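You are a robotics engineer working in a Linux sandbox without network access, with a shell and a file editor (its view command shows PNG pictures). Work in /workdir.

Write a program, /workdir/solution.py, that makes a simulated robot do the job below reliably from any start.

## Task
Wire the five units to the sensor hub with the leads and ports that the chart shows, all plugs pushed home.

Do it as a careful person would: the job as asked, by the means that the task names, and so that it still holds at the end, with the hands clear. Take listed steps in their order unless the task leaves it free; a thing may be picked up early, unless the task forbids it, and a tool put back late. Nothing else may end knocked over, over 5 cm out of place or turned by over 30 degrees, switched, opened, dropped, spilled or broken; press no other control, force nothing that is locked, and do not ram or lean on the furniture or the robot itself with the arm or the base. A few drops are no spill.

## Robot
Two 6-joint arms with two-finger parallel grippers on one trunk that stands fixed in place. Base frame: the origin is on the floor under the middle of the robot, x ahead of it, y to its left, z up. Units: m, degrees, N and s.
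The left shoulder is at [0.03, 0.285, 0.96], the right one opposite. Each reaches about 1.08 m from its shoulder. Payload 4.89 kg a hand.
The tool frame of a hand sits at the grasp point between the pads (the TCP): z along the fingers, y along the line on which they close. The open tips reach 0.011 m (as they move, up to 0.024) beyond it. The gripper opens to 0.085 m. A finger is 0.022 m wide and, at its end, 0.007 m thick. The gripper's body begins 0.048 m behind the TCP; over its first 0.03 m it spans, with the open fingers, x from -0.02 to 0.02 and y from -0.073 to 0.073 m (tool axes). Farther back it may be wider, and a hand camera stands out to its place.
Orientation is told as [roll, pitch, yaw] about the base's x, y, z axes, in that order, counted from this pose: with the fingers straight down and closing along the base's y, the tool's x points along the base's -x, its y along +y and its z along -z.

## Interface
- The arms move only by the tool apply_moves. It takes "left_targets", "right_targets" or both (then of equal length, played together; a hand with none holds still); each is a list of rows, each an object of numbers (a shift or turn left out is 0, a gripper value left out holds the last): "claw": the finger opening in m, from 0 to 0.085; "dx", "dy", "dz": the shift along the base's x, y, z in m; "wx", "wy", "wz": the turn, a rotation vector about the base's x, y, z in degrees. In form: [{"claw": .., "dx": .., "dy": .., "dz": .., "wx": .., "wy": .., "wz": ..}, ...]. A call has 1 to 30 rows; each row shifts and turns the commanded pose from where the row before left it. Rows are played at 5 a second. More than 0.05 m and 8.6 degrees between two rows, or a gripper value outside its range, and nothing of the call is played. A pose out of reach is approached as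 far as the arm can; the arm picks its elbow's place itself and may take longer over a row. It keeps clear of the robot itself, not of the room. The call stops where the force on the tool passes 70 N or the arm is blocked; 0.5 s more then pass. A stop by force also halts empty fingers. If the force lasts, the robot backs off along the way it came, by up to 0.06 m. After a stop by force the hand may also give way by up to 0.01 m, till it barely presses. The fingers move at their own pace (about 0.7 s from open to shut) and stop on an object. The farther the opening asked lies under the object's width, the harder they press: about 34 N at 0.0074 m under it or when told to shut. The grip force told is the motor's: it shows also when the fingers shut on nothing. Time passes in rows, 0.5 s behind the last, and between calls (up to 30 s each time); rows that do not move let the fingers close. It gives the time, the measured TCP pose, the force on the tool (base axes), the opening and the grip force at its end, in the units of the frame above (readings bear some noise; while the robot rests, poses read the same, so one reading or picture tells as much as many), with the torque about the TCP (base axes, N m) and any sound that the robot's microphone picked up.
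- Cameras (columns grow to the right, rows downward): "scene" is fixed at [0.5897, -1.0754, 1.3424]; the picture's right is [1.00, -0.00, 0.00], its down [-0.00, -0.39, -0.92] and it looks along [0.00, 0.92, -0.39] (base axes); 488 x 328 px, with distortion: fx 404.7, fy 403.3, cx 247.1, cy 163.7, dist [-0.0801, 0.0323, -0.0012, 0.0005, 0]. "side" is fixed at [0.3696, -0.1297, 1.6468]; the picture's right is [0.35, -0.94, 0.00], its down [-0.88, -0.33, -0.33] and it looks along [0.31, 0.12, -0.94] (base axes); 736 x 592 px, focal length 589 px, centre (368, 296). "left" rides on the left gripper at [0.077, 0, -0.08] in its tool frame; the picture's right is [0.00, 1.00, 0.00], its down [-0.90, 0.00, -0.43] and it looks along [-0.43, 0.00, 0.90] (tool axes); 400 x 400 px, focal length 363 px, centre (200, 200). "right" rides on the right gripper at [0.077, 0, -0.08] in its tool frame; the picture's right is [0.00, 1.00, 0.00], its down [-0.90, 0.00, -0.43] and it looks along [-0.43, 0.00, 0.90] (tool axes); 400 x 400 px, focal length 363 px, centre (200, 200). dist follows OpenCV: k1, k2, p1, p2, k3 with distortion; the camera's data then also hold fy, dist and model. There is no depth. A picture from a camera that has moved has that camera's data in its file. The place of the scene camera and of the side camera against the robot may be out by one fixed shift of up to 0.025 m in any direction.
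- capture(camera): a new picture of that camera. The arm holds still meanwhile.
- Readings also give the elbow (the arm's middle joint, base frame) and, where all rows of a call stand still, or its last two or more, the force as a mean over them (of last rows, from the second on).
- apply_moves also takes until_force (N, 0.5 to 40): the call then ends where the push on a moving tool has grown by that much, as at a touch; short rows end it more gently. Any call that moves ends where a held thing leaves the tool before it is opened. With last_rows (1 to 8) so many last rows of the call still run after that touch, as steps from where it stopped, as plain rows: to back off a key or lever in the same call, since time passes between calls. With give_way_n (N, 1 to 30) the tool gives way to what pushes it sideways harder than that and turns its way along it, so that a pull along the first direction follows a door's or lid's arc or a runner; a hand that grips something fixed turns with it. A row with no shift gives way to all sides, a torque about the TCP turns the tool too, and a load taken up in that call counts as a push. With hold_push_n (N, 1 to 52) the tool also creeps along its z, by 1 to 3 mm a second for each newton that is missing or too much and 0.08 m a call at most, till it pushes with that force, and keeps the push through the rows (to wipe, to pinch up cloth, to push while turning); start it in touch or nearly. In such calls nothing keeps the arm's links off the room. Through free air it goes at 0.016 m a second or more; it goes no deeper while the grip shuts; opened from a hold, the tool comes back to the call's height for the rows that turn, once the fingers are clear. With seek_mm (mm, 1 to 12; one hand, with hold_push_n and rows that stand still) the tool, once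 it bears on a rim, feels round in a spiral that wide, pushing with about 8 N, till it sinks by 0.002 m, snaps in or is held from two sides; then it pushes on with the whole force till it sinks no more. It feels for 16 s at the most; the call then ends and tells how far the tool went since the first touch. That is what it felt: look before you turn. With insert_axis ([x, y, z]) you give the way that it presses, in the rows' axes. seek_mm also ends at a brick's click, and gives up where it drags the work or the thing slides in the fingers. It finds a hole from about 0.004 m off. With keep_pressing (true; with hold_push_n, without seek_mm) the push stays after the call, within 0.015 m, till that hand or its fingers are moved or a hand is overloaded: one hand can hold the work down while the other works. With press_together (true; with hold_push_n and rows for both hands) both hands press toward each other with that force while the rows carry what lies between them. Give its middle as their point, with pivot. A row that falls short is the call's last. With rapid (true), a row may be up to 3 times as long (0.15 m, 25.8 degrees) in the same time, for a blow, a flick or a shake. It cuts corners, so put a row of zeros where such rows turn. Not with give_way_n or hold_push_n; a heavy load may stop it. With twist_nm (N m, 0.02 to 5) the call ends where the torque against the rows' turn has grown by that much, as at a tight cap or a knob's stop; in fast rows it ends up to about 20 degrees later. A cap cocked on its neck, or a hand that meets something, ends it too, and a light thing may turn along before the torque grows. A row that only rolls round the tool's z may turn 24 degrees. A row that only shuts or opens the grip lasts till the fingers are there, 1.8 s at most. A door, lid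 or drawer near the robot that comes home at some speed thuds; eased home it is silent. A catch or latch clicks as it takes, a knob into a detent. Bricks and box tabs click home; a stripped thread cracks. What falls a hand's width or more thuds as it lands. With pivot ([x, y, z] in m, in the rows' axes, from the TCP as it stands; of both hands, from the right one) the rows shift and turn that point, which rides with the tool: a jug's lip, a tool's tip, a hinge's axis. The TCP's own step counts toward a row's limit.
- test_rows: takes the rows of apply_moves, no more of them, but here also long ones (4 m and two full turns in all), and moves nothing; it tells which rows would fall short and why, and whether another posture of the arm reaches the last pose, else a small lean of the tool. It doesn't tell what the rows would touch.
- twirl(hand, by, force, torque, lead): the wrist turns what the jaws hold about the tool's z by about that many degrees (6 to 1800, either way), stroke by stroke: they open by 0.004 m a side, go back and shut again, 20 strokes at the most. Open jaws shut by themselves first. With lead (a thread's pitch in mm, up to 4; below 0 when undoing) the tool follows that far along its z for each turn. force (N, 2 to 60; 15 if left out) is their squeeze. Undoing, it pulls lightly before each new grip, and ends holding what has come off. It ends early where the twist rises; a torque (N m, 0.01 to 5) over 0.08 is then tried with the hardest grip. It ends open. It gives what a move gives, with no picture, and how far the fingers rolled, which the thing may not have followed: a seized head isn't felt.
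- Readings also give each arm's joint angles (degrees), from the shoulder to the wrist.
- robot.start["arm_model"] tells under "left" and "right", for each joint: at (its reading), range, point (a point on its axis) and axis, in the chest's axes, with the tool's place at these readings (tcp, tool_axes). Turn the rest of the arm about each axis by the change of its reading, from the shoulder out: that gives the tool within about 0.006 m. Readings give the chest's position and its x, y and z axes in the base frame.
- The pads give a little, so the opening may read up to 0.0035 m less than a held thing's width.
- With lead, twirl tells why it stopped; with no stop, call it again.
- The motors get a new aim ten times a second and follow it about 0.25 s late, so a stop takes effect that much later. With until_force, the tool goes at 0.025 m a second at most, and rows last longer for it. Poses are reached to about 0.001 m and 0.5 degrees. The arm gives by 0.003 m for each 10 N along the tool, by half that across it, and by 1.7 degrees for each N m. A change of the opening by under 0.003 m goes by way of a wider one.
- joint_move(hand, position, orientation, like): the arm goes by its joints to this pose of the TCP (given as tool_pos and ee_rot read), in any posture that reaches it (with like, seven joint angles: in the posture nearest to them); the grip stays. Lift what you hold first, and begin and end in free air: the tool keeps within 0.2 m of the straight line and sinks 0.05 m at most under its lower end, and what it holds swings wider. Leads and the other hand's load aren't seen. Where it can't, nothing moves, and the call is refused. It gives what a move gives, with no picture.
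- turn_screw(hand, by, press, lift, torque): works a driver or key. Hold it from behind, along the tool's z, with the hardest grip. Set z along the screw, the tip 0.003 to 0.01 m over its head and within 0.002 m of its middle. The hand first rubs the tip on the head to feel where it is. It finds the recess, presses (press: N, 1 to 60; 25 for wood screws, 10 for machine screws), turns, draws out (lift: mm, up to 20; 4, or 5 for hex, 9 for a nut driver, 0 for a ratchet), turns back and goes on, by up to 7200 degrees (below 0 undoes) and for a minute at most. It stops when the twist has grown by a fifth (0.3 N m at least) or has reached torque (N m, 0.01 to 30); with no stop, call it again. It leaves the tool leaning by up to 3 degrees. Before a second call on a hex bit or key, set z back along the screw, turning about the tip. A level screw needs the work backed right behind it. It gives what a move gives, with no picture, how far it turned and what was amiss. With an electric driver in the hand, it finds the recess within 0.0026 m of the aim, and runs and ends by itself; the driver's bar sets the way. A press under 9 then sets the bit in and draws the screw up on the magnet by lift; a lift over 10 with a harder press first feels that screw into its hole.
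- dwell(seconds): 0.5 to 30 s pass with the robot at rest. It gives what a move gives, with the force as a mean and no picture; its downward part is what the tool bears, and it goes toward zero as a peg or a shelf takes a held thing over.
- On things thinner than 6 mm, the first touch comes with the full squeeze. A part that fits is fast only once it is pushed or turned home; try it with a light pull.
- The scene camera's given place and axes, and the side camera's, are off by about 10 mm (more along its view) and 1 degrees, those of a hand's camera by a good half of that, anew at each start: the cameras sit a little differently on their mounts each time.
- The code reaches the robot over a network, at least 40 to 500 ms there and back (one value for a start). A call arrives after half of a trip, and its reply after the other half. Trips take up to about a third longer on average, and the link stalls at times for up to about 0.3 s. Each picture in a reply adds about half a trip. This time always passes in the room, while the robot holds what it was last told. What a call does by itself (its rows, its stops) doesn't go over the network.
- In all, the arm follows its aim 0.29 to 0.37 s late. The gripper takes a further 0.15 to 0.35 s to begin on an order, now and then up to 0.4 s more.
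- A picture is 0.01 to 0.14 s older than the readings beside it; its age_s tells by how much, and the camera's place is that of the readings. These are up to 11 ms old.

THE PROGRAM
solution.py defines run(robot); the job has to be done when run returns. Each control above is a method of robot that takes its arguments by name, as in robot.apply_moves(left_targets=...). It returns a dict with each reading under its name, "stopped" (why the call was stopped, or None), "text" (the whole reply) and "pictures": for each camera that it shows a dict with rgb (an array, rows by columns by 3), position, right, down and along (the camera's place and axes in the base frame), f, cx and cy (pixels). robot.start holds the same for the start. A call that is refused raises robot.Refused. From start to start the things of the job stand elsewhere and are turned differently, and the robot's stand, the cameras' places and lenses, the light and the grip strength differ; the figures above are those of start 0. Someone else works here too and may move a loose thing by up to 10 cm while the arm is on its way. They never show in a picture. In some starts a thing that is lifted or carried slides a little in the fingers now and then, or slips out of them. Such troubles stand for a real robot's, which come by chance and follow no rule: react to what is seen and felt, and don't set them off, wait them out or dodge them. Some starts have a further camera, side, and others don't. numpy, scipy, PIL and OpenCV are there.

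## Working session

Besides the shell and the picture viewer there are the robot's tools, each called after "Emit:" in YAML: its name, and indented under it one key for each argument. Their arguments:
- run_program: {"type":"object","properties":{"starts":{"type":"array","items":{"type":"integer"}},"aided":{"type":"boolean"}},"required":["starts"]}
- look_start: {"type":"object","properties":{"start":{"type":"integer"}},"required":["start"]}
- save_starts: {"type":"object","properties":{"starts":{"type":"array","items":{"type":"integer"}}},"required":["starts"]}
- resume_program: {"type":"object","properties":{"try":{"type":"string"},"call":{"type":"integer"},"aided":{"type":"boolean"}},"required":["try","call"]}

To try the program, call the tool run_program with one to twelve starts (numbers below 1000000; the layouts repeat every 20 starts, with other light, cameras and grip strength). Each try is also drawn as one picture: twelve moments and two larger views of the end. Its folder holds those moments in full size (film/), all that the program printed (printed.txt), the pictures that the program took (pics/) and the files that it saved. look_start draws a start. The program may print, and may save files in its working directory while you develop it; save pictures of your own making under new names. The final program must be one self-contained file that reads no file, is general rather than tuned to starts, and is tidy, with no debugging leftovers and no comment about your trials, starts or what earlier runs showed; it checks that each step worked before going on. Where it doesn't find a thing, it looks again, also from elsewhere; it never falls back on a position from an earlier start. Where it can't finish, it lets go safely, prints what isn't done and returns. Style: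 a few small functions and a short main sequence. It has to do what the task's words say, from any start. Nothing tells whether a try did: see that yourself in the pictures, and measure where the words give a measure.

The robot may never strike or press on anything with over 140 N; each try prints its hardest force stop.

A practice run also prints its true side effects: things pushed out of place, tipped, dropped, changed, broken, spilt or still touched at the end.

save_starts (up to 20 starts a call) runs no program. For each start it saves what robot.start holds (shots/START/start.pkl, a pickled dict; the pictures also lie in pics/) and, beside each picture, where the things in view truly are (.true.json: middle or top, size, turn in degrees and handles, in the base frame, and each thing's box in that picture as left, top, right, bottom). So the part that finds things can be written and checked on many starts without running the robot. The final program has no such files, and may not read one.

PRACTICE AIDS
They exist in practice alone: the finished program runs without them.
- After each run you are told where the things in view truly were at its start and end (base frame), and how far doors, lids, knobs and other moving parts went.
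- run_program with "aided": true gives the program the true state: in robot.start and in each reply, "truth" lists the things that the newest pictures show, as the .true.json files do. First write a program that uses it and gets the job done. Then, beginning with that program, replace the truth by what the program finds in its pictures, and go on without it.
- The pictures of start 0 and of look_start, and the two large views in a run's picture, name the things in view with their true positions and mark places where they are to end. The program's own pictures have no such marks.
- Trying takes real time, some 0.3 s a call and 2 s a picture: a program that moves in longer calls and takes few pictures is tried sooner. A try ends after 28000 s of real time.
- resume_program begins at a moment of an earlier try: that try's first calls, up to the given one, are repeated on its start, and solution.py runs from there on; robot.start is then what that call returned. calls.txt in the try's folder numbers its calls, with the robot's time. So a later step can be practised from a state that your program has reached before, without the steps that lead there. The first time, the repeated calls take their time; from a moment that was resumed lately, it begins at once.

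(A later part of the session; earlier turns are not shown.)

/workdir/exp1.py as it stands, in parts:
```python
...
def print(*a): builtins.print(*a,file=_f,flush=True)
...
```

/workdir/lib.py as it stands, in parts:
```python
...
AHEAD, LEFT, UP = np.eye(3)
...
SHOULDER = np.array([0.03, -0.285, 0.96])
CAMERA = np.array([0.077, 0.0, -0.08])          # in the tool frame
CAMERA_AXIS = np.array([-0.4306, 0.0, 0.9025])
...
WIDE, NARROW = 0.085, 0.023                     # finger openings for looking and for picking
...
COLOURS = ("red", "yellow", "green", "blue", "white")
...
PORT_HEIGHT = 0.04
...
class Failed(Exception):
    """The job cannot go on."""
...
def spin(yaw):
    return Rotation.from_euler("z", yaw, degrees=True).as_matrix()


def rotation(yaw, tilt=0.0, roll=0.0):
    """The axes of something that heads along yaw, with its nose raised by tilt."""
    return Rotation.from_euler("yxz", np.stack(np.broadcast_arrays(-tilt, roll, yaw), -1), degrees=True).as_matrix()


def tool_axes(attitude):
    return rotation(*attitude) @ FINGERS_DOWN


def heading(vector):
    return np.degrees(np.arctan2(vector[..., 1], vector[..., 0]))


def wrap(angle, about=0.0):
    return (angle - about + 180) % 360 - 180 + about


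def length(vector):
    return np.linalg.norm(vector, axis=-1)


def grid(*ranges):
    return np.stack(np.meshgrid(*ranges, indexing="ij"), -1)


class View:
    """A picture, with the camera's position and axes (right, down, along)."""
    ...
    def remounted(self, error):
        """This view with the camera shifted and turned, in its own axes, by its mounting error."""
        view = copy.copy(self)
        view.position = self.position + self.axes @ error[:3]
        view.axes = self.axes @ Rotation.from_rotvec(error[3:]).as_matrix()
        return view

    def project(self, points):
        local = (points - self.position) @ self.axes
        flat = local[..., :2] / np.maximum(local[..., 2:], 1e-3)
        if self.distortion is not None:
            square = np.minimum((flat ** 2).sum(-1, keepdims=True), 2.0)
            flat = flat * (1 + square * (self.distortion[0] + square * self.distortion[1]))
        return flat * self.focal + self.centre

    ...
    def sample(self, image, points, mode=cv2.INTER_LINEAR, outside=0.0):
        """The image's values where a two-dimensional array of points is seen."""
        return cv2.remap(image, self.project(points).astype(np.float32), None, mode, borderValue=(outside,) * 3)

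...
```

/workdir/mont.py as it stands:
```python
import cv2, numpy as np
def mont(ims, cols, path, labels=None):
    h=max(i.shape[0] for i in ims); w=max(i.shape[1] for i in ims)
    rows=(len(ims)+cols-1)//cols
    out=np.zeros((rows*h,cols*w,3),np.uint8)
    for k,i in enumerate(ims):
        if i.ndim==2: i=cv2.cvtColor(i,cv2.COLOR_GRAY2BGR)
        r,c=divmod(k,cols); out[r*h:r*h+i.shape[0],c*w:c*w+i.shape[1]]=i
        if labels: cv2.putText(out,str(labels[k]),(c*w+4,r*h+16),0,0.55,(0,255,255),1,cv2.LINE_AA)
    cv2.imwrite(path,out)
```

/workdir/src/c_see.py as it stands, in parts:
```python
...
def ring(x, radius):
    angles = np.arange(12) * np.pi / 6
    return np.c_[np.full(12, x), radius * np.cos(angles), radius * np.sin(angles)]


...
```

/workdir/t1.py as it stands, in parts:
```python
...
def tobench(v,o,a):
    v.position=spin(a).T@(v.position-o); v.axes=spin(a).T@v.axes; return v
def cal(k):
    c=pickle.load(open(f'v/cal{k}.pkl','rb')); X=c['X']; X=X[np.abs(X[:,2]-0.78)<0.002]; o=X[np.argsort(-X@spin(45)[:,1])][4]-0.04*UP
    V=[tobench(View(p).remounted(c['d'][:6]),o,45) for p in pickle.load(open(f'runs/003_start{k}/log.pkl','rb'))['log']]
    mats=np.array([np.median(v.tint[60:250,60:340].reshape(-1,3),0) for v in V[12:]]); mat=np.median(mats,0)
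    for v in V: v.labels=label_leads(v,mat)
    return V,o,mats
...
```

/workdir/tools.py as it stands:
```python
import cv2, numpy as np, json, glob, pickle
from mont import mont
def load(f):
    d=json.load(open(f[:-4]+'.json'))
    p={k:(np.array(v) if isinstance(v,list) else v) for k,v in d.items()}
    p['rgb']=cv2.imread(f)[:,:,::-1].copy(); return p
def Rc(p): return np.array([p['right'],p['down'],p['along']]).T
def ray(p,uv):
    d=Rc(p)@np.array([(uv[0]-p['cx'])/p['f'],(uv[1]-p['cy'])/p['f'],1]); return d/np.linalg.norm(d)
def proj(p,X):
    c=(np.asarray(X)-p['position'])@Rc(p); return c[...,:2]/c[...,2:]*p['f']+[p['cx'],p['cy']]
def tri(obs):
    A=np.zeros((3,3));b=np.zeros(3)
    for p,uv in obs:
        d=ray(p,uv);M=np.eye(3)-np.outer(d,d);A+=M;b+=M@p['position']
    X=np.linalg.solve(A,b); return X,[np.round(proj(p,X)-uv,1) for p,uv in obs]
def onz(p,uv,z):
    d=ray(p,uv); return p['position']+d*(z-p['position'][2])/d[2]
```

```bash
cd /workdir && cat > src/b_hand.py <<'E'


# ---------------------------------------------------------------- the arm

class Hand:
    """The right arm and its camera, in a frame that can be moved onto the bench."""

    def __init__(self, robot):
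        self.robot, self.reply = robot, robot.start
        self.origin, self.yaw = np.zeros(3), 0.0
        self.mount_error = np.zeros(6)
        self.sounds = ""

    def shift_frame(self, origin, yaw):
        self.origin, self.yaw = self.origin + spin(self.yaw) @ origin, self.yaw + yaw

    @property
    def position(self):
        return (self.reply["right_tool_pos"] - self.origin) @ spin(self.yaw)

    @property
    def attitude(self):
        """The measured attitude, with the yaw counted through whole turns as the wrist does."""
        tilt, roll, yaw = Rotation.from_euler("xyz", self.reply["right_ee_rot"], degrees=True).as_euler("yxz", degrees=True)
        joints = self.reply["right_joint angles"]
        return np.array([wrap(yaw, joints[0] - joints[6]) - self.yaw, -tilt, roll])

    @property
    def opening(self):
        return self.reply["right_opening"]

    @property
    def force(self):
        return self.reply["right_contact_force"] @ spin(self.yaw)

    def middle_yaw(self, place):
        """The tool's yaw at the middle of the wrist's range, when the hand is at this place."""
        return heading(self.origin + spin(self.yaw) @ place[:3] - SHOULDER) - self.yaw

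    def can_turn_to(self, place, yaw):
        return abs(yaw - self.middle_yaw(place)) < 158

    def play(self, rows, **options):
        self.reply = self.robot.apply_moves(right_targets=rows, **options)
        self.sounds += str(self.reply.get("heard", ""))

    def move(self, *places, attitude=None, claw=None, step=0.04, **options):
        """Moves through the places while turning to the attitude. Tells whether the hand got there unstopped."""
        corners = np.array([self.position, *places])
        start = self.attitude
        turn = np.zeros(3) if attitude is None else attitude - start
        run = np.r_[0, np.cumsum(length(np.diff(corners, axis=0)) + 1e-9)]
        count = int(np.ceil(max(run[-1] / step, np.abs(turn).sum() / 7)))
        shares = np.r_[np.arange(count), count - 0.4, count - 0.1, count, count] / count
        points = np.stack([np.interp(shares * run[-1], run, c) for c in corners.T], -1) @ spin(self.yaw).T
        turns = Rotation.from_matrix(spin(self.yaw) @ rotation(*(start + shares[:, None] * turn).T))
        steps = np.c_[np.diff(points, axis=0), (turns[1:] * turns[:-1].inv()).as_rotvec(degrees=True)]
        rows = [dict(zip(("dx", "dy", "dz", "wx", "wy", "wz"), row)) for row in steps.tolist()]
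        if claw is not None:
            rows[0]["claw"] = claw
        for first in range(0, len(rows), 30):
            self.play(rows[first:first + 30], **options)
            if self.reply["stopped"]:
                return False
        return length(self.position - corners[-1]) < 0.005

    def grip(self, opening):
        self.play([{"claw": opening}, {}])

    def picture(self):
        view = View(self.robot.capture(camera="right")["pictures"]["right"]).remounted(self.mount_error)
        view.position, view.axes = (view.position - self.origin) @ spin(self.yaw), spin(self.yaw).T @ view.axes
        return view

    def look_from(self, eye, attitude, claw=WIDE):
        self.move(eye - tool_axes(attitude) @ CAMERA, attitude=attitude, claw=claw)
        return self.picture()

    def look_at(self, target, distance, attitude):
        return self.look_from(target - distance * tool_axes(attitude) @ CAMERA_AXIS, attitude)


def park_left_arm(robot):
    """Takes the left hand out to its own side, where it is not in the right arm's way."""
    shift = np.array([0.3, 0.62, 1.15]) - robot.start["left_tool_pos"]
    count = int(length(shift) / 0.04) + 1
    robot.apply_moves(left_targets=[dict(zip(("dx", "dy", "dz"), (shift / count).tolist()))] * count)


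# ---------------------------------------------------------------- finding the row and measuring its ports

def unit_masks(view):
    """The yellow, red and blue pixels, each under the place of the unit of that colour along the row."""
    hue, saturation, value = cv2.split(cv2.cvtColor(view.rgb.astype(np.float32) / 255, cv2.COLOR_RGB2HSV))
    saturation = saturation * (value > 0.1)
    return {0.147: (hue > 34) & (hue < 60) & (saturation > 0.62),
            -0.147: ((hue < 16) | (hue > 340)) & (saturation > 0.5),
            -0.222: (hue > 204) & (hue < 240) & (saturation > 0.42)}


def match_row(views, heights):
    """Where the three coloured units line up best in these views: (score, middle of the hub, facing yaw)."""
    cell, best = 0.01, (-1.0, None, None)
    masks = [unit_masks(view) for view in views]
    for height in heights:
        plane = grid(np.arange(0, 1.4, cell), np.arange(-0.9, 0.9, cell), [height])[:, :, 0]
        maps = {place: cv2.blur(sum(v.sample(m[place].astype(np.float32), plane) for v, m in zip(views, masks)) ** 2, (5, 5))
                for place in masks[0]}
        for yaw in range(-88, 89, 2):
            x, y, _ = spin(yaw) @ LEFT / cell
            score = np.prod([cv2.warpAffine(seen, np.array([[1, 0, -place * y], [0, 1, -place * x]]), seen.shape[::-1])
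                             for place, seen in maps.items()], axis=0) ** (1 / 3) / len(views) ** 2
            if score.max() > best[0]:
                best = (score.max(), plane.reshape(-1, 3)[score.argmax()], yaw)
    return best


def find_row(hand):
    """Puts the hand's frame roughly onto the bench."""
    heights = np.arange(0.66, 0.93, 0.02)
    views = [View(picture) for picture in hand.robot.start["pictures"].values()]
    for sweep in (0, 35, -35, 70, None):
        _, hub, yaw = match_row(views, heights)
        middle = np.array([*(hub - 0.035 * spin(yaw) @ LEFT)[:2], max(hub[2], 0.76)])
        close = [hand.look_at(middle, 0.62, (yaw + turn, 10, 0)) for turn in (20, -20)]
        score, hub, yaw = match_row(close, heights)
        if score > 0.3:
            hand.shift_frame(hub - spin(yaw) @ [0.025, 0, PORT_HEIGHT], yaw)
            return
        if sweep is not None:
            views += close + [hand.look_from(np.array([0.35, -0.1, 1.35]), (sweep, 10, 0))]
    raise Failed("the hub and its units were not found")


def find_holes(view):
    """The pixels of the dark round holes that lie about in the plane of the units' fronts."""
    cell = 0.0004
    front = grid([0], np.arange(-0.42, 0.36, cell), np.arange(-0.01, 0.09, cell))[0]
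    light = view.sample(view.rgb.astype(np.float32).sum(-1), front, cv2.INTER_CUBIC, np.nan)
    seen = ndimage.binary_erosion(np.isfinite(light), iterations=15)
    light = np.log(np.nan_to_num(light).clip(0) + 15)
    smooth = ndimage.gaussian_filter(light, 2)
    rim, core = ([np.roll(smooth, offset, (0, 1)) for offset in np.rint(ring(0, radius / cell)[:, 1:]).astype(int)]
                 for radius in (0.0046, 0.0012))
    darkness = (np.min(rim, 0) - np.max(core, 0)) * seen
    offsets = grid(np.arange(-12, 13), np.arange(-12, 13))
    radius, holes = length(offsets), []
    for spot in np.argwhere((darkness > 0.08) & (darkness == ndimage.maximum_filter(darkness, 15))).astype(float):
        for _ in range(3):
            patch = cv2.getRectSubPix(light, (25, 25), (spot[1], spot[0]))
            dark, bright = np.median(patch[radius < 4]), np.median(patch[(radius > 9.5) & (radius < 12)])
            weight = np.clip(((bright - patch) / max(bright - dark, 0.01) - 0.3) / 0.4, 0, 1) * (radius < 9.5) + 1e-9
            spot += np.average(offsets.reshape(-1, 2), 0, weight.ravel())
        holes.append(view.project(front[0, 0] + np.r_[0, spot * cell]))
    return np.reshape(holes, (-1, 2))


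def link_holes(views):
    """Holes seen in three views or more: their rough places, and their sightings as (hole, view, pixel)."""
    holes = [find_holes(view) for view in views]
    owner = np.concatenate([np.full(len(h), k) for k, h in enumerate(holes)])
    pixels, eyes = np.concatenate(holes), np.array([view.position for view in views])[owner]
    rays = np.concatenate([view.rays(h) for view, h in zip(views, holes)])
    i, j = np.nonzero((owner[:, None] < owner) & (rays @ rays.T < 0.97))
    square = np.cross(rays[j], np.cross(rays[i], rays[j]))
    places = eyes[i] + rays[i] * (((eyes[j] - eyes[i]) * square).sum(1) / (rays[i] * square).sum(1))[:, None]
    places = places[length(places[:, ::2] - [0, PORT_HEIGHT]) < 0.05]
    votes = np.clip(1 - (length(np.cross(places[:, None] - eyes, rays)) / 0.008) ** 2, 0, 1)
    found, sightings = [], []
    while len(places):
        best = np.argmax(sum(votes[:, owner == k].max(1) for k in set(owner)))
        members = [np.argmax(votes[best] * (owner == k)) for k in set(owner[votes[best] > 0])]
        if len(members) < 3:
            break
        sightings += [(len(found), owner[m], pixels[m]) for m in members]
        found.append(places[best])
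        votes[:, members] = 0
    return np.array(found), sightings


def measure_ports(views):
    """The ports from left to right and the camera's mounting error, adjusted together; None unless ten line up."""
    places, sightings = link_holes(views)
    if len(places) < 10:
        return None

    def misfit(unknowns):
        mounted, holes = [view.remounted(unknowns[:6]) for view in views], unknowns[6:].reshape(-1, 3)
        return np.concatenate([mounted[k].project(holes[i]) - pixel for i, k, pixel in sightings] + [unknowns[:6] / 0.03])

    best = least_squares(misfit, np.r_[np.zeros(6), places.ravel()], loss="soft_l1", f_scale=0.4, x_scale=0.001).x
    holes = best[6:].reshape(-1, 3)
    lines = [length(np.cross(holes - a, (b - a) / length(b - a))) < 0.0015
             for a, b in itertools.combinations(holes, 2) if abs(b - a)[2] < 0.002]
    ports = holes[max(lines, key=np.sum, default=[])]
    return (ports[np.argsort(-ports[:, 1])], best[:6]) if len(ports) == 10 else None


SURVEY = [(0.18, -25, 35, 0), (0.18, 0, 20, 0), (0.16, 25, 35, 0), (0.04, 25, 25, -25), (0.03, 0, 42, 0),
          (0.02, -28, 25, 25), (-0.1, -25, 35, 0), (-0.11, 0, 12, 0), (-0.13, 28, 32, 0), (-0.24, 25, 30, 0),
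          (-0.25, 0, 38, 0), (-0.24, -25, 28, 0)]     # place along the row, then the tool's attitude


def survey_row(hand):
    """Measures the ports and sets the hand's frame and camera right. Gives the ports and the tint around each."""
    for offset in (0, 0.025, -0.025):
        views = [hand.look_at(np.array([0, y + offset, PORT_HEIGHT]), 0.25 + abs(offset), attitude)
                 for y, *attitude in SURVEY]
        measured = measure_ports(views)
        if measured:
            break
    else:
        raise Failed("the ten ports were not found")
    ports, hand.mount_error = measured
    beside = ports[:, None] + grid([0], [-0.014, -0.011, 0.011, 0.014], [-0.008, -0.004, 0]).reshape(-1, 3)
    tints = [view.remounted(hand.mount_error).sample(view.tint, beside, outside=np.nan) for view in views]
    hub = np.argmin(ports[:-4, 1] - ports[4:, 1])
    origin, yaw = ports[hub:hub + 5].mean(0) - PORT_HEIGHT * UP, heading(ports[0] - ports[-1]) - 90
    hand.shift_frame(origin, yaw)
    return (ports - origin) @ spin(yaw), np.nanmedian(np.concatenate(tints, 1), 1), hub


# ---------------------------------------------------------------- reading the chart

LINE_TINTS = np.array([[1.0, 0.0], [0.15, -1.0], [-0.85, -0.5], [-0.65, 0.75]])    # of the first four COLOURS


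def chart_rows(view):
    """For hub ports 1 to 5, the colour of the line and the tint of the unit's swatch; None if it can't be made out."""
    slope, across = np.meshgrid(np.arange(0.32, 0.01, -0.001), np.arange(0.25, -0.25, -0.001), indexing="ij")
    tint = view.sample(view.tint, np.stack([0.085 + 0.45 * slope, across, 0.89 * slope], -1))
    tint -= np.median(tint[60:240, 120:380], (0, 1))
    dark = cv2.morphologyEx((tint[..., 2] < -0.8).astype(np.uint8), cv2.MORPH_CLOSE, np.ones((12, 1)))
    dark = cv2.morphologyEx(ndimage.binary_fill_holes(dark).astype(np.uint8), cv2.MORPH_OPEN, np.ones((40, 22)))
    numbers = [box for box in cv2.connectedComponentsWithStats(dark)[2][1:] if box[2] < 80 and 150 < box[3] < 240]
    if len(numbers) != 1:
        return None
    left, top, width, height, _ = numbers[0]
    rows = [tint[top + k * height // 5:top + (k + 1) * height // 5, left + width + 10:] for k in range(5)]
    strength = np.array([(np.median(row[:, :100, :2], 1) @ LINE_TINTS.T).max(0) for row in rows])
    leads = linear_sum_assignment(np.c_[strength, np.full(5, 0.3)], maximize=True)[1]
    if any((lead < 4) != (max(s) > 0.3) for lead, s in zip(leads, strength)):
        return None
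    swatch = np.argmax(ndimage.uniform_filter1d(sum(np.median(length(row[:, :260, :2]), 0) for row in rows), 15))
    return [COLOURS[k] for k in leads], np.array([np.median(row[12:-12, swatch - 5:swatch + 6], (0, 1)) for row in rows])


def read_chart(hand, tints, hub):
    """For each lead's colour, the numbers of its two ports in the row, the left one first."""
    for distance, yaw, tilt in ((0.55, 0, 22), (0.6, 10, 12), (0.5, -10, 30), (0.62, -5, 20)):
        rows = chart_rows(hand.look_at(np.array([0.1, 0, 0.1]), distance, (yaw, tilt, 0)))
        if rows:
            leads, swatches = rows
            units = np.r_[:hub, hub + 5:len(tints)]
            unlike = length((swatches - swatches.mean(0))[:, None] - (tints[units] - tints[units].mean(0)))
            return {lead: sorted((hub + k, units[unit])) for lead, k, unit in zip(leads, *linear_sum_assignment(unlike ** 2))}
    raise Failed("the chart could not be read")
E
cat src/a_core.py src/b_hand.py src/c_see.py > lib.py
cat > t3.py <<'E'
from t1 import *
import sys
for k in range(20):
    S=pickle.load(open(f'shots/{k}/start.pkl','rb'))
    ch=[t for f in glob.glob(f'shots/{k}/pics/*.true.json') for t in json.load(open(f))['things'] if 'chart' in t['name']]
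    if not ch: continue
    o=np.array(ch[0]['centre'])-spin(45)@[0.156,0,0]; o[2]=0.78
    s=f'{k} '
    for names in (list(S['pictures']),['scene','left','right']):
        t0=time.time(); sc,hub,yaw=match_row([View(S['pictures'][n]) for n in names],np.arange(0.66,0.93,0.02))
        s+=f'| {len(names)} {sc:.3f} {(hub-o).round(2)} {yaw} '
    print(s,round(time.time()-t0,1))
E
python3 t3.py
```

```text
0 | 4 0.184 [-0.02  0.01  0.  ] 46 | 3 0.193 [-0.01  0.02  0.  ] 48  2.7
1 | 4 0.165 [-0.01  0.05 -0.04] 42 | 3 0.155 [-0.02  0.05  0.  ] 48  3.5
2 | 4 0.137 [-0.03  0.02  0.  ] 48 | 3 0.115 [-0.02  0.01  0.  ] 48  2.6
3 | 4 0.173 [-0.04 -0.   -0.02] 46 | 3 0.147 [-0.04 -0.   -0.02] 46  2.5
4 | 4 0.115 [-0.04  0.01  0.02] 48 | 3 0.079 [-0.03  0.05  0.  ] 50  3.7
5 | 4 0.148 [-0.04  0.02  0.02] 48 | 3 0.155 [-0.04  0.02 -0.02] 42  3.8
6 | 4 0.123 [-0.05  0.04  0.  ] 48 | 3 0.113 [-0.04  0.01  0.  ] 42  3.1
7 | 4 0.089 [-0.05  0.01  0.  ] 46 | 3 0.073 [-0.02 -0.01  0.02] 42  3.2
8 | 4 0.132 [-0.03  0.03  0.02] 48 | 3 0.110 [-0.02  0.03  0.02] 48  4.4
9 | 4 0.156 [-0.03  0.02 -0.02] 46 | 3 0.154 [-0.04  0.02 -0.02] 46  3.4
10 | 4 0.103 [-0.04  0.02  0.04] 48 | 3 0.145 [-0.05  0.03  0.04] 50  3.4
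12 | 4 0.150 [-0.05  0.02  0.02] 46 | 3 0.110 [-0.04  0.03  0.02] 42  2.7
13 | 4 0.188 [-0.01  0.01 -0.02] 48 | 3 0.181 [-0.01  0.01 -0.02] 48  2.8
14 | 4 0.156 [-0.05  0.03  0.  ] 46 | 3 0.215 [-0.05  0.03  0.  ] 46  3.6
15 | 4 0.136 [-0.06  0.01  0.02] 44 | 3 0.110 [-0.05  0.02  0.02] 40  3.3
16 | 4 0.178 [-0.06  0.02  0.  ] 48 | 3 0.133 [-0.05  0.03  0.  ] 48  3.7
17 | 4 0.130 [-0.03  0.03  0.02] 46 | 3 0.122 [-0.03  0.03  0.02] 46  2.5
18 | 4 0.159 [-0.03  0.04  0.02] 48 | 3 0.175 [ 0.01  0.03 -0.02] 48  4.2
19 | 4 0.139 [-0.03  0.02  0.  ] 44 | 3 0.119 [-0.04  0.02  0.  ] 44  2.3
```

```bash
cd /workdir && cat > t4.py <<'E'
from t1 import *
import tools
rng=np.random.default_rng(0)
for k in (16,3,9,11):
    D=pickle.load(open(f'runs/005_start{k}/log.pkl','rb'))
    fs=sorted(glob.glob(f'runs/005_start{k}/pics/*_right.png'))[2:14]
    for err in ([0,0,0,0],[0.03,0,0,4],[-0.03,0.02,0.02,-4],[0.02,0,-0.03,0]):
        V=[tobench(View(tools.load(f)),D['o']+spin(45)@err[:3],45+err[3]) for f in fs]
        t0=time.time(); pl,si=link_holes(V); r=measure_ports(V)
        if r is None: print(k,err,len(pl),'none'); continue
        X=r[0]@spin(45+err[3]).T+D['o']+spin(45)@err[:3]
        print(k,err,len(pl),np.abs(X-D['X']).max().round(4),(r[1]-D['d']).round(4),round(time.time()-t0,1))
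    V=[tobench(View(tools.load(f)),D['o'],45) for f in fs]; ports,m=measure_ports(V)
    beside = ports[:, None] + grid([0], [-0.014, -0.011, 0.011, 0.014], [-0.008, -0.004, 0]).reshape(-1, 3)
    tints=np.nanmedian(np.concatenate([view.remounted(m).sample(view.tint, beside, outside=np.nan) for view in V],1),1); print(tints[[0,1,7,8,9]].round(2).tolist())
for k in [0,4,6,7,8,13,17,18]:
    V,o,_=cal(k)
    for v in V[:2]:
        r=chart_rows(v); print(k,r and (r[0],r[1].round(2).tolist()))
E
python3 t4.py
```

```text
16 [0, 0, 0, 0] 18 0.0001 [ 0.      0.      0.0001 -0.     -0.0002 -0.0001] 7.5
16 [0.03, 0, 0, 4] 19 0.0001 [-0.      0.     -0.     -0.     -0.0001  0.0001] 6.9
16 [-0.03, 0.02, 0.02, -4] 14 none
16 [0.02, 0, -0.03, 0] 13 0.0 [-0.0001  0.0001 -0.      0.0002  0.0003 -0.0002] 5.6
[[-0.05999999865889549, -0.15000000596046448, 4.510000228881836], [0.10000000149011612, -0.8199999928474426, 4.360000133514404], [0.5, -0.14000000059604645, 3.809999942779541], [-0.3199999928474426, 0.2199999988079071, 4.039999961853027], [-0.07999999821186066, -0.07000000029802322, 4.179999828338623]]
3 [0, 0, 0, 0] 16 0.0001 [-0.0001  0.0002  0.0001  0.0007  0.0004  0.0002] 5.5
3 [0.03, 0, 0, 4] 20 0.0001 [-0.0001  0.0001 -0.0001  0.0005  0.0003  0.0002] 6.5
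3 [-0.03, 0.02, 0.02, -4] 16 0.0003 [ 0.0003  0.0005 -0.0002  0.0013 -0.0007 -0.0001] 5.0
3 [0.02, 0, -0.03, 0] 12 0.0001 [-0.0001 -0.     -0.      0.0001  0.0005 -0.0002] 6.5
[[-0.019999999552965164, -0.1599999964237213, 4.599999904632568], [0.12999999523162842, -0.8299999833106995, 4.5], [0.5299999713897705, -0.1599999964237213, 3.819999933242798], [-0.28999999165534973, 0.2199999988079071, 3.990000009536743], [-0.05000000074505806, -0.09000000357627869, 4.159999847412109]]
9 [0, 0, 0, 0] 19 0.0001 [-0.0001  0.0003  0.      0.0012  0.0005 -0.0001] 7.2
9 [0.03, 0, 0, 4] 20 0.0001 [-0.      0.0001  0.      0.      0.      0.    ] 7.1
9 [-0.03, 0.02, 0.02, -4] 15 none
9 [0.02, 0, -0.03, 0] 12 0.0001 [-0.0001  0.0001  0.      0.0005  0.0003 -0.0002] 6.2
[[-0.03999999910593033, -0.1899999976158142, 4.5], [0.10999999940395355, -0.8999999761581421, 4.409999847412109], [0.5199999809265137, -0.18000000715255737, 3.75], [-0.3100000023841858, 0.20000000298023224, 3.990000009536743], [-0.07999999821186066, -0.10999999940395355, 4.119999885559082]]
11 [0, 0, 0, 0] 17 0.0001 [ 0.     -0.0001  0.0001 -0.0002 -0.0002  0.0002] 5.1
11 [0.03, 0, 0, 4] 20 0.0001 [-0.      0.0001 -0.0001  0.0001  0.      0.0002] 7.8
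11 [-0.03, 0.02, 0.02, -4] 14 none
11 [0.02, 0, -0.03, 0] 13 0.0001 [ 0.0001 -0.     -0.     -0.     -0.0002  0.    ] 6.9
[[-0.05000000074505806, -0.18000000715255737, 4.769999980926514], [0.09000000357627869, -0.8399999737739563, 4.630000114440918], [0.5, -0.17000000178813934, 3.9600000381469727], [-0.3199999928474426, 0.1899999976158142, 4.159999847412109], [-0.09000000357627869, -0.10999999940395355, 4.309999942779541]]
0 None
0 None
4 None
4 None
6 None
6 None
7 None
7 None
8 None
8 None
13 None
13 None
17 None
17 None
18 None
18 None
```

```bash
cd /workdir && cat > t5.py <<'E'
from t1 import *
ims=[]
for k in [0,7,13]:
    V,o,_=cal(k)
    for view in V[:2]:
        slope, across = np.meshgrid(np.arange(0.32, 0.01, -0.001), np.arange(0.25, -0.25, -0.001), indexing="ij")
        P=np.stack([0.085 + 0.45 * slope, across, 0.89 * slope], -1)
        tint = view.sample(view.tint, P)
        tint -= np.median(tint[60:240, 120:380], (0, 1))
        im=view.sample(view.rgb,P)[:,:,::-1].copy(); im[tint[...,2]<-0.6,2]=200
        ims.append(im)
mont(ims,3,'v/a.png')
E
python3 t5.py
```

```text
(no output)
```

View /workdir/v/a.png

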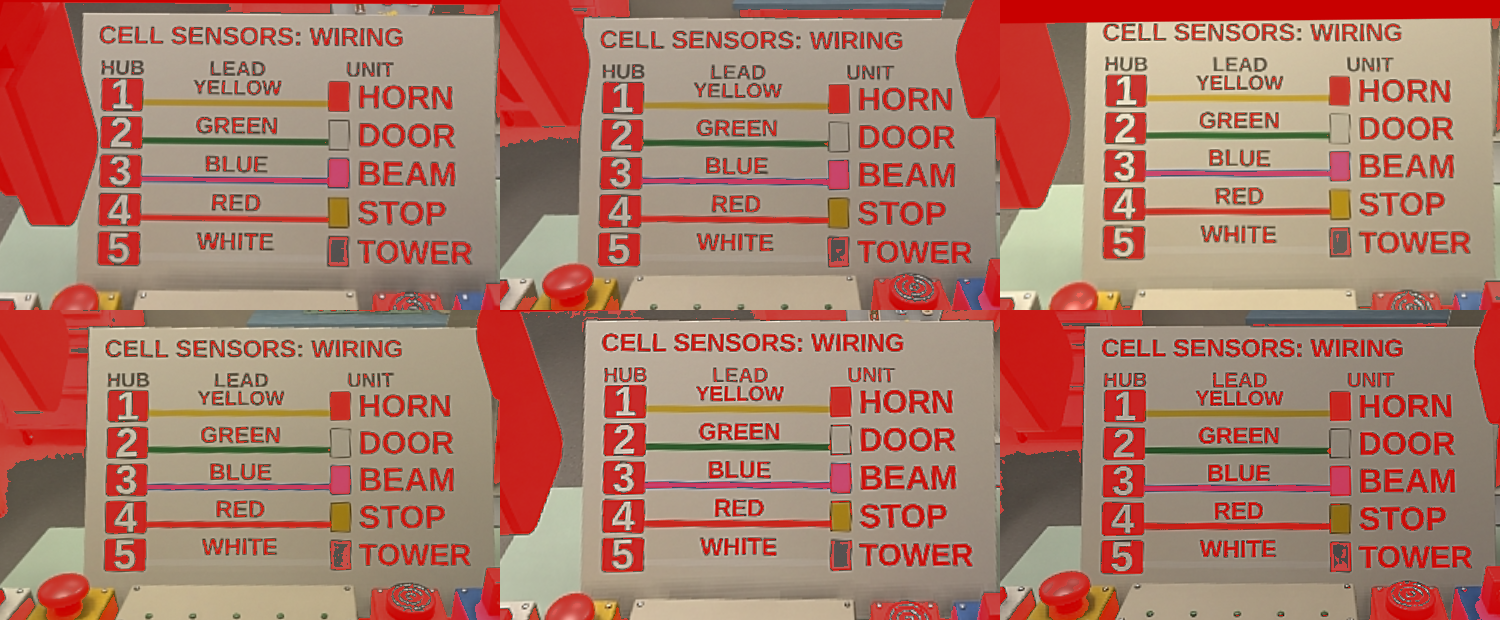

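```bash
cd /workdir && python3 - <<'E'
s=open('src/b_hand.py').read()
i=s.index("    dark = cv2.morphologyEx((tint"); j=s.index("    strength = np.array")
s=s[:i]+'''    number_box = np.ones((38, 58), np.float32)
    number_box[3:35, 8:50], number_box[7:31, 22:36] = 0, 0.6
    _, likeness, _, (left, top) = cv2.minMaxLoc(
        cv2.matchTemplate(tint[:, :220, 2], np.tile(number_box, (5, 1)), cv2.TM_CCOEFF_NORMED))
    if likeness < 0.55:
        return None
    rows = np.split(tint[top:top + 5 * 38, left + 58:], 5)
'''+s[j:]
s=s.replace("np.arange(-0.01, 0.09, cell)","np.arange(-0.02, 0.1, cell)").replace("[0, PORT_HEIGHT]) < 0.05]","[0, PORT_HEIGHT]) < 0.07]")
open('src/b_hand.py','w').write(s)
E
cat src/a_core.py src/b_hand.py src/c_see.py > lib.py; sed -i 's/r\[1\].round(2).tolist()/r[1].astype(float).round(2).tolist()/; s/print(tints\[\[0,1,7,8,9\]\].round(2).tolist())/pass/' t4.py; sed -i 's/    if likeness < 0.55:/    print(round(likeness,2),end=" ")\n&/' lib.py; python3 t4.py
```

```text
16 [0, 0, 0, 0] 18 0.0 [ 0.      0.      0.      0.0001 -0.0002 -0.0001] 7.4
16 [0.03, 0, 0, 4] 20 0.0 [ 0.      0.0001 -0.      0.0002 -0.0002  0.0001] 7.1
16 [-0.03, 0.02, 0.02, -4] 18 0.0 [-0.0001 -0.0001  0.     -0.0004  0.0002 -0.0001] 5.0
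16 [0.02, 0, -0.03, 0] 14 0.0 [-0.0001  0.0001  0.      0.0002  0.0003 -0.0001] 5.0
3 [0, 0, 0, 0] 19 0.0001 [-0.0002  0.0001  0.0001  0.0004  0.0004 -0.    ] 4.7
3 [0.03, 0, 0, 4] 21 0.0001 [-0.0001  0.     -0.0001  0.0001  0.0001  0.0001] 5.2
3 [-0.03, 0.02, 0.02, -4] 16 0.0002 [ 0.0003  0.0006 -0.0002  0.0017 -0.0007 -0.0002] 4.8
3 [0.02, 0, -0.03, 0] 14 0.0001 [-0.     -0.0001  0.0001 -0.0002  0.0002 -0.0001] 4.8
9 [0, 0, 0, 0] 19 0.0001 [-0.0001  0.0003  0.      0.0012  0.0004 -0.0001] 5.3
9 [0.03, 0, 0, 4] 22 0.0001 [-0.0001  0.0001  0.      0.0001  0.0002  0.0001] 5.7
9 [-0.03, 0.02, 0.02, -4] 16 0.0 [-0.      0.0002 -0.      0.0008  0.     -0.0001] 4.6
9 [0.02, 0, -0.03, 0] 14 0.0001 [-0.0001  0.0001  0.      0.0005  0.0002 -0.0003] 4.2
11 [0, 0, 0, 0] 18 0.0001 [ 0.0001 -0.0001  0.0001 -0.0004 -0.0004  0.0002] 5.1
11 [0.03, 0, 0, 4] 21 0.0001 [-0.0001  0.0001 -0.0001  0.0003  0.0001  0.0002] 5.4
11 [-0.03, 0.02, 0.02, -4] 15 0.0003 [-0.      0.0001  0.      0.0004  0.      0.0002] 4.3
11 [0.02, 0, -0.03, 0] 14 0.0001 [ 0.      0.      0.      0.0002 -0.0002  0.    ] 4.2
0.64 0 (['yellow', 'green', 'blue', 'red', 'white'], [[0.89, -0.04, -1.11], [-0.01, 0.01, -0.0], [-0.45, 0.5, -0.7], [0.17, -1.28, -0.2], [-0.03, 0.09, -0.59]])
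0.69 0 (['yellow', 'green', 'blue', 'red', 'white'], [[0.89, -0.04, -1.11], [-0.01, 0.01, -0.01], [-0.43, 0.5, -0.7], [0.17, -1.29, -0.21], [-0.03, 0.08, -0.59]])
0.68 4 (['yellow', 'green', 'blue', 'red', 'white'], [[0.88, -0.04, -1.13], [-0.01, 0.01, -0.01], [-0.43, 0.5, -0.7], [0.17, -1.25, -0.2], [-0.03, 0.09, -0.59]])
0.66 4 (['yellow', 'green', 'blue', 'red', 'white'], [[0.89, -0.05, -1.13], [-0.01, 0.01, -0.01], [-0.44, 0.5, -0.71], [0.17, -1.3, -0.21], [-0.04, 0.09, -0.6]])
0.68 6 (['yellow', 'green', 'blue', 'red', 'white'], [[0.89, -0.03, -1.11], [-0.01, 0.01, -0.01], [-0.45, 0.49, -0.7], [0.17, -1.26, -0.22], [-0.03, 0.09, -0.61]])
0.69 6 (['yellow', 'green', 'blue', 'red', 'white'], [[0.9, -0.02, -1.12], [-0.01, 0.01, -0.01], [-0.43, 0.5, -0.72], [0.18, -1.24, -0.23], [-0.04, 0.08, -0.62]])
0.71 7 (['yellow', 'green', 'blue', 'red', 'white'], [[0.9, -0.04, -1.09], [-0.01, 0.01, 0.01], [-0.43, 0.49, -0.69], [0.16, -1.34, -0.19], [-0.03, 0.08, -0.59]])
0.69 7 (['yellow', 'green', 'blue', 'red', 'white'], [[0.91, -0.06, -1.1], [-0.01, 0.01, 0.0], [-0.43, 0.49, -0.7], [0.16, -1.36, -0.21], [-0.04, 0.07, -0.6]])
0.71 8 (['yellow', 'green', 'blue', 'red', 'white'], [[0.89, -0.03, -1.08], [-0.01, 0.01, 0.01], [-0.42, 0.49, -0.68], [0.17, -1.25, -0.19], [-0.03, 0.09, -0.59]])
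0.7 8 (['yellow', 'green', 'blue', 'red', 'white'], [[0.9, -0.04, -1.1], [-0.01, 0.01, 0.01], [-0.45, 0.49, -0.69], [0.18, -1.27, -0.21], [-0.03, 0.09, -0.6]])
0.72 13 (['yellow', 'green', 'blue', 'red', 'white'], [[0.91, -0.02, -1.14], [-0.01, 0.01, -0.01], [-0.44, 0.49, -0.69], [0.17, -1.3, -0.2], [-0.04, 0.09, -0.59]])
0.71 13 (['yellow', 'green', 'blue', 'red', 'white'], [[0.91, -0.04, -1.13], [-0.01, 0.01, -0.01], [-0.44, 0.5, -0.7], [0.17, -1.32, -0.21], [-0.03, 0.09, -0.6]])
0.71 17 (['yellow', 'green', 'blue', 'red', 'white'], [[0.89, -0.04, -1.09], [-0.01, 0.01, -0.0], [-0.43, 0.49, -0.67], [0.15, -1.27, -0.19], [-0.04, 0.08, -0.58]])
0.72 17 (['yellow', 'green', 'blue', 'red', 'white'], [[0.9, -0.05, -1.1], [-0.01, 0.01, -0.01], [-0.44, 0.49, -0.69], [0.15, -1.29, -0.2], [-0.04, 0.09, -0.6]])
0.7 18 (['yellow', 'green', 'blue', 'red', 'white'], [[0.88, -0.03, -1.11], [-0.01, 0.01, -0.0], [-0.44, 0.5, -0.69], [0.17, -1.23, -0.19], [-0.03, 0.09, -0.57]])
0.69 18 (['yellow', 'green', 'blue', 'red', 'white'], [[0.9, -0.02, -1.12], [-0.01, 0.01, -0.01], [-0.44, 0.5, -0.7], [0.17, -1.24, -0.2], [-0.03, 0.09, -0.58]])
```

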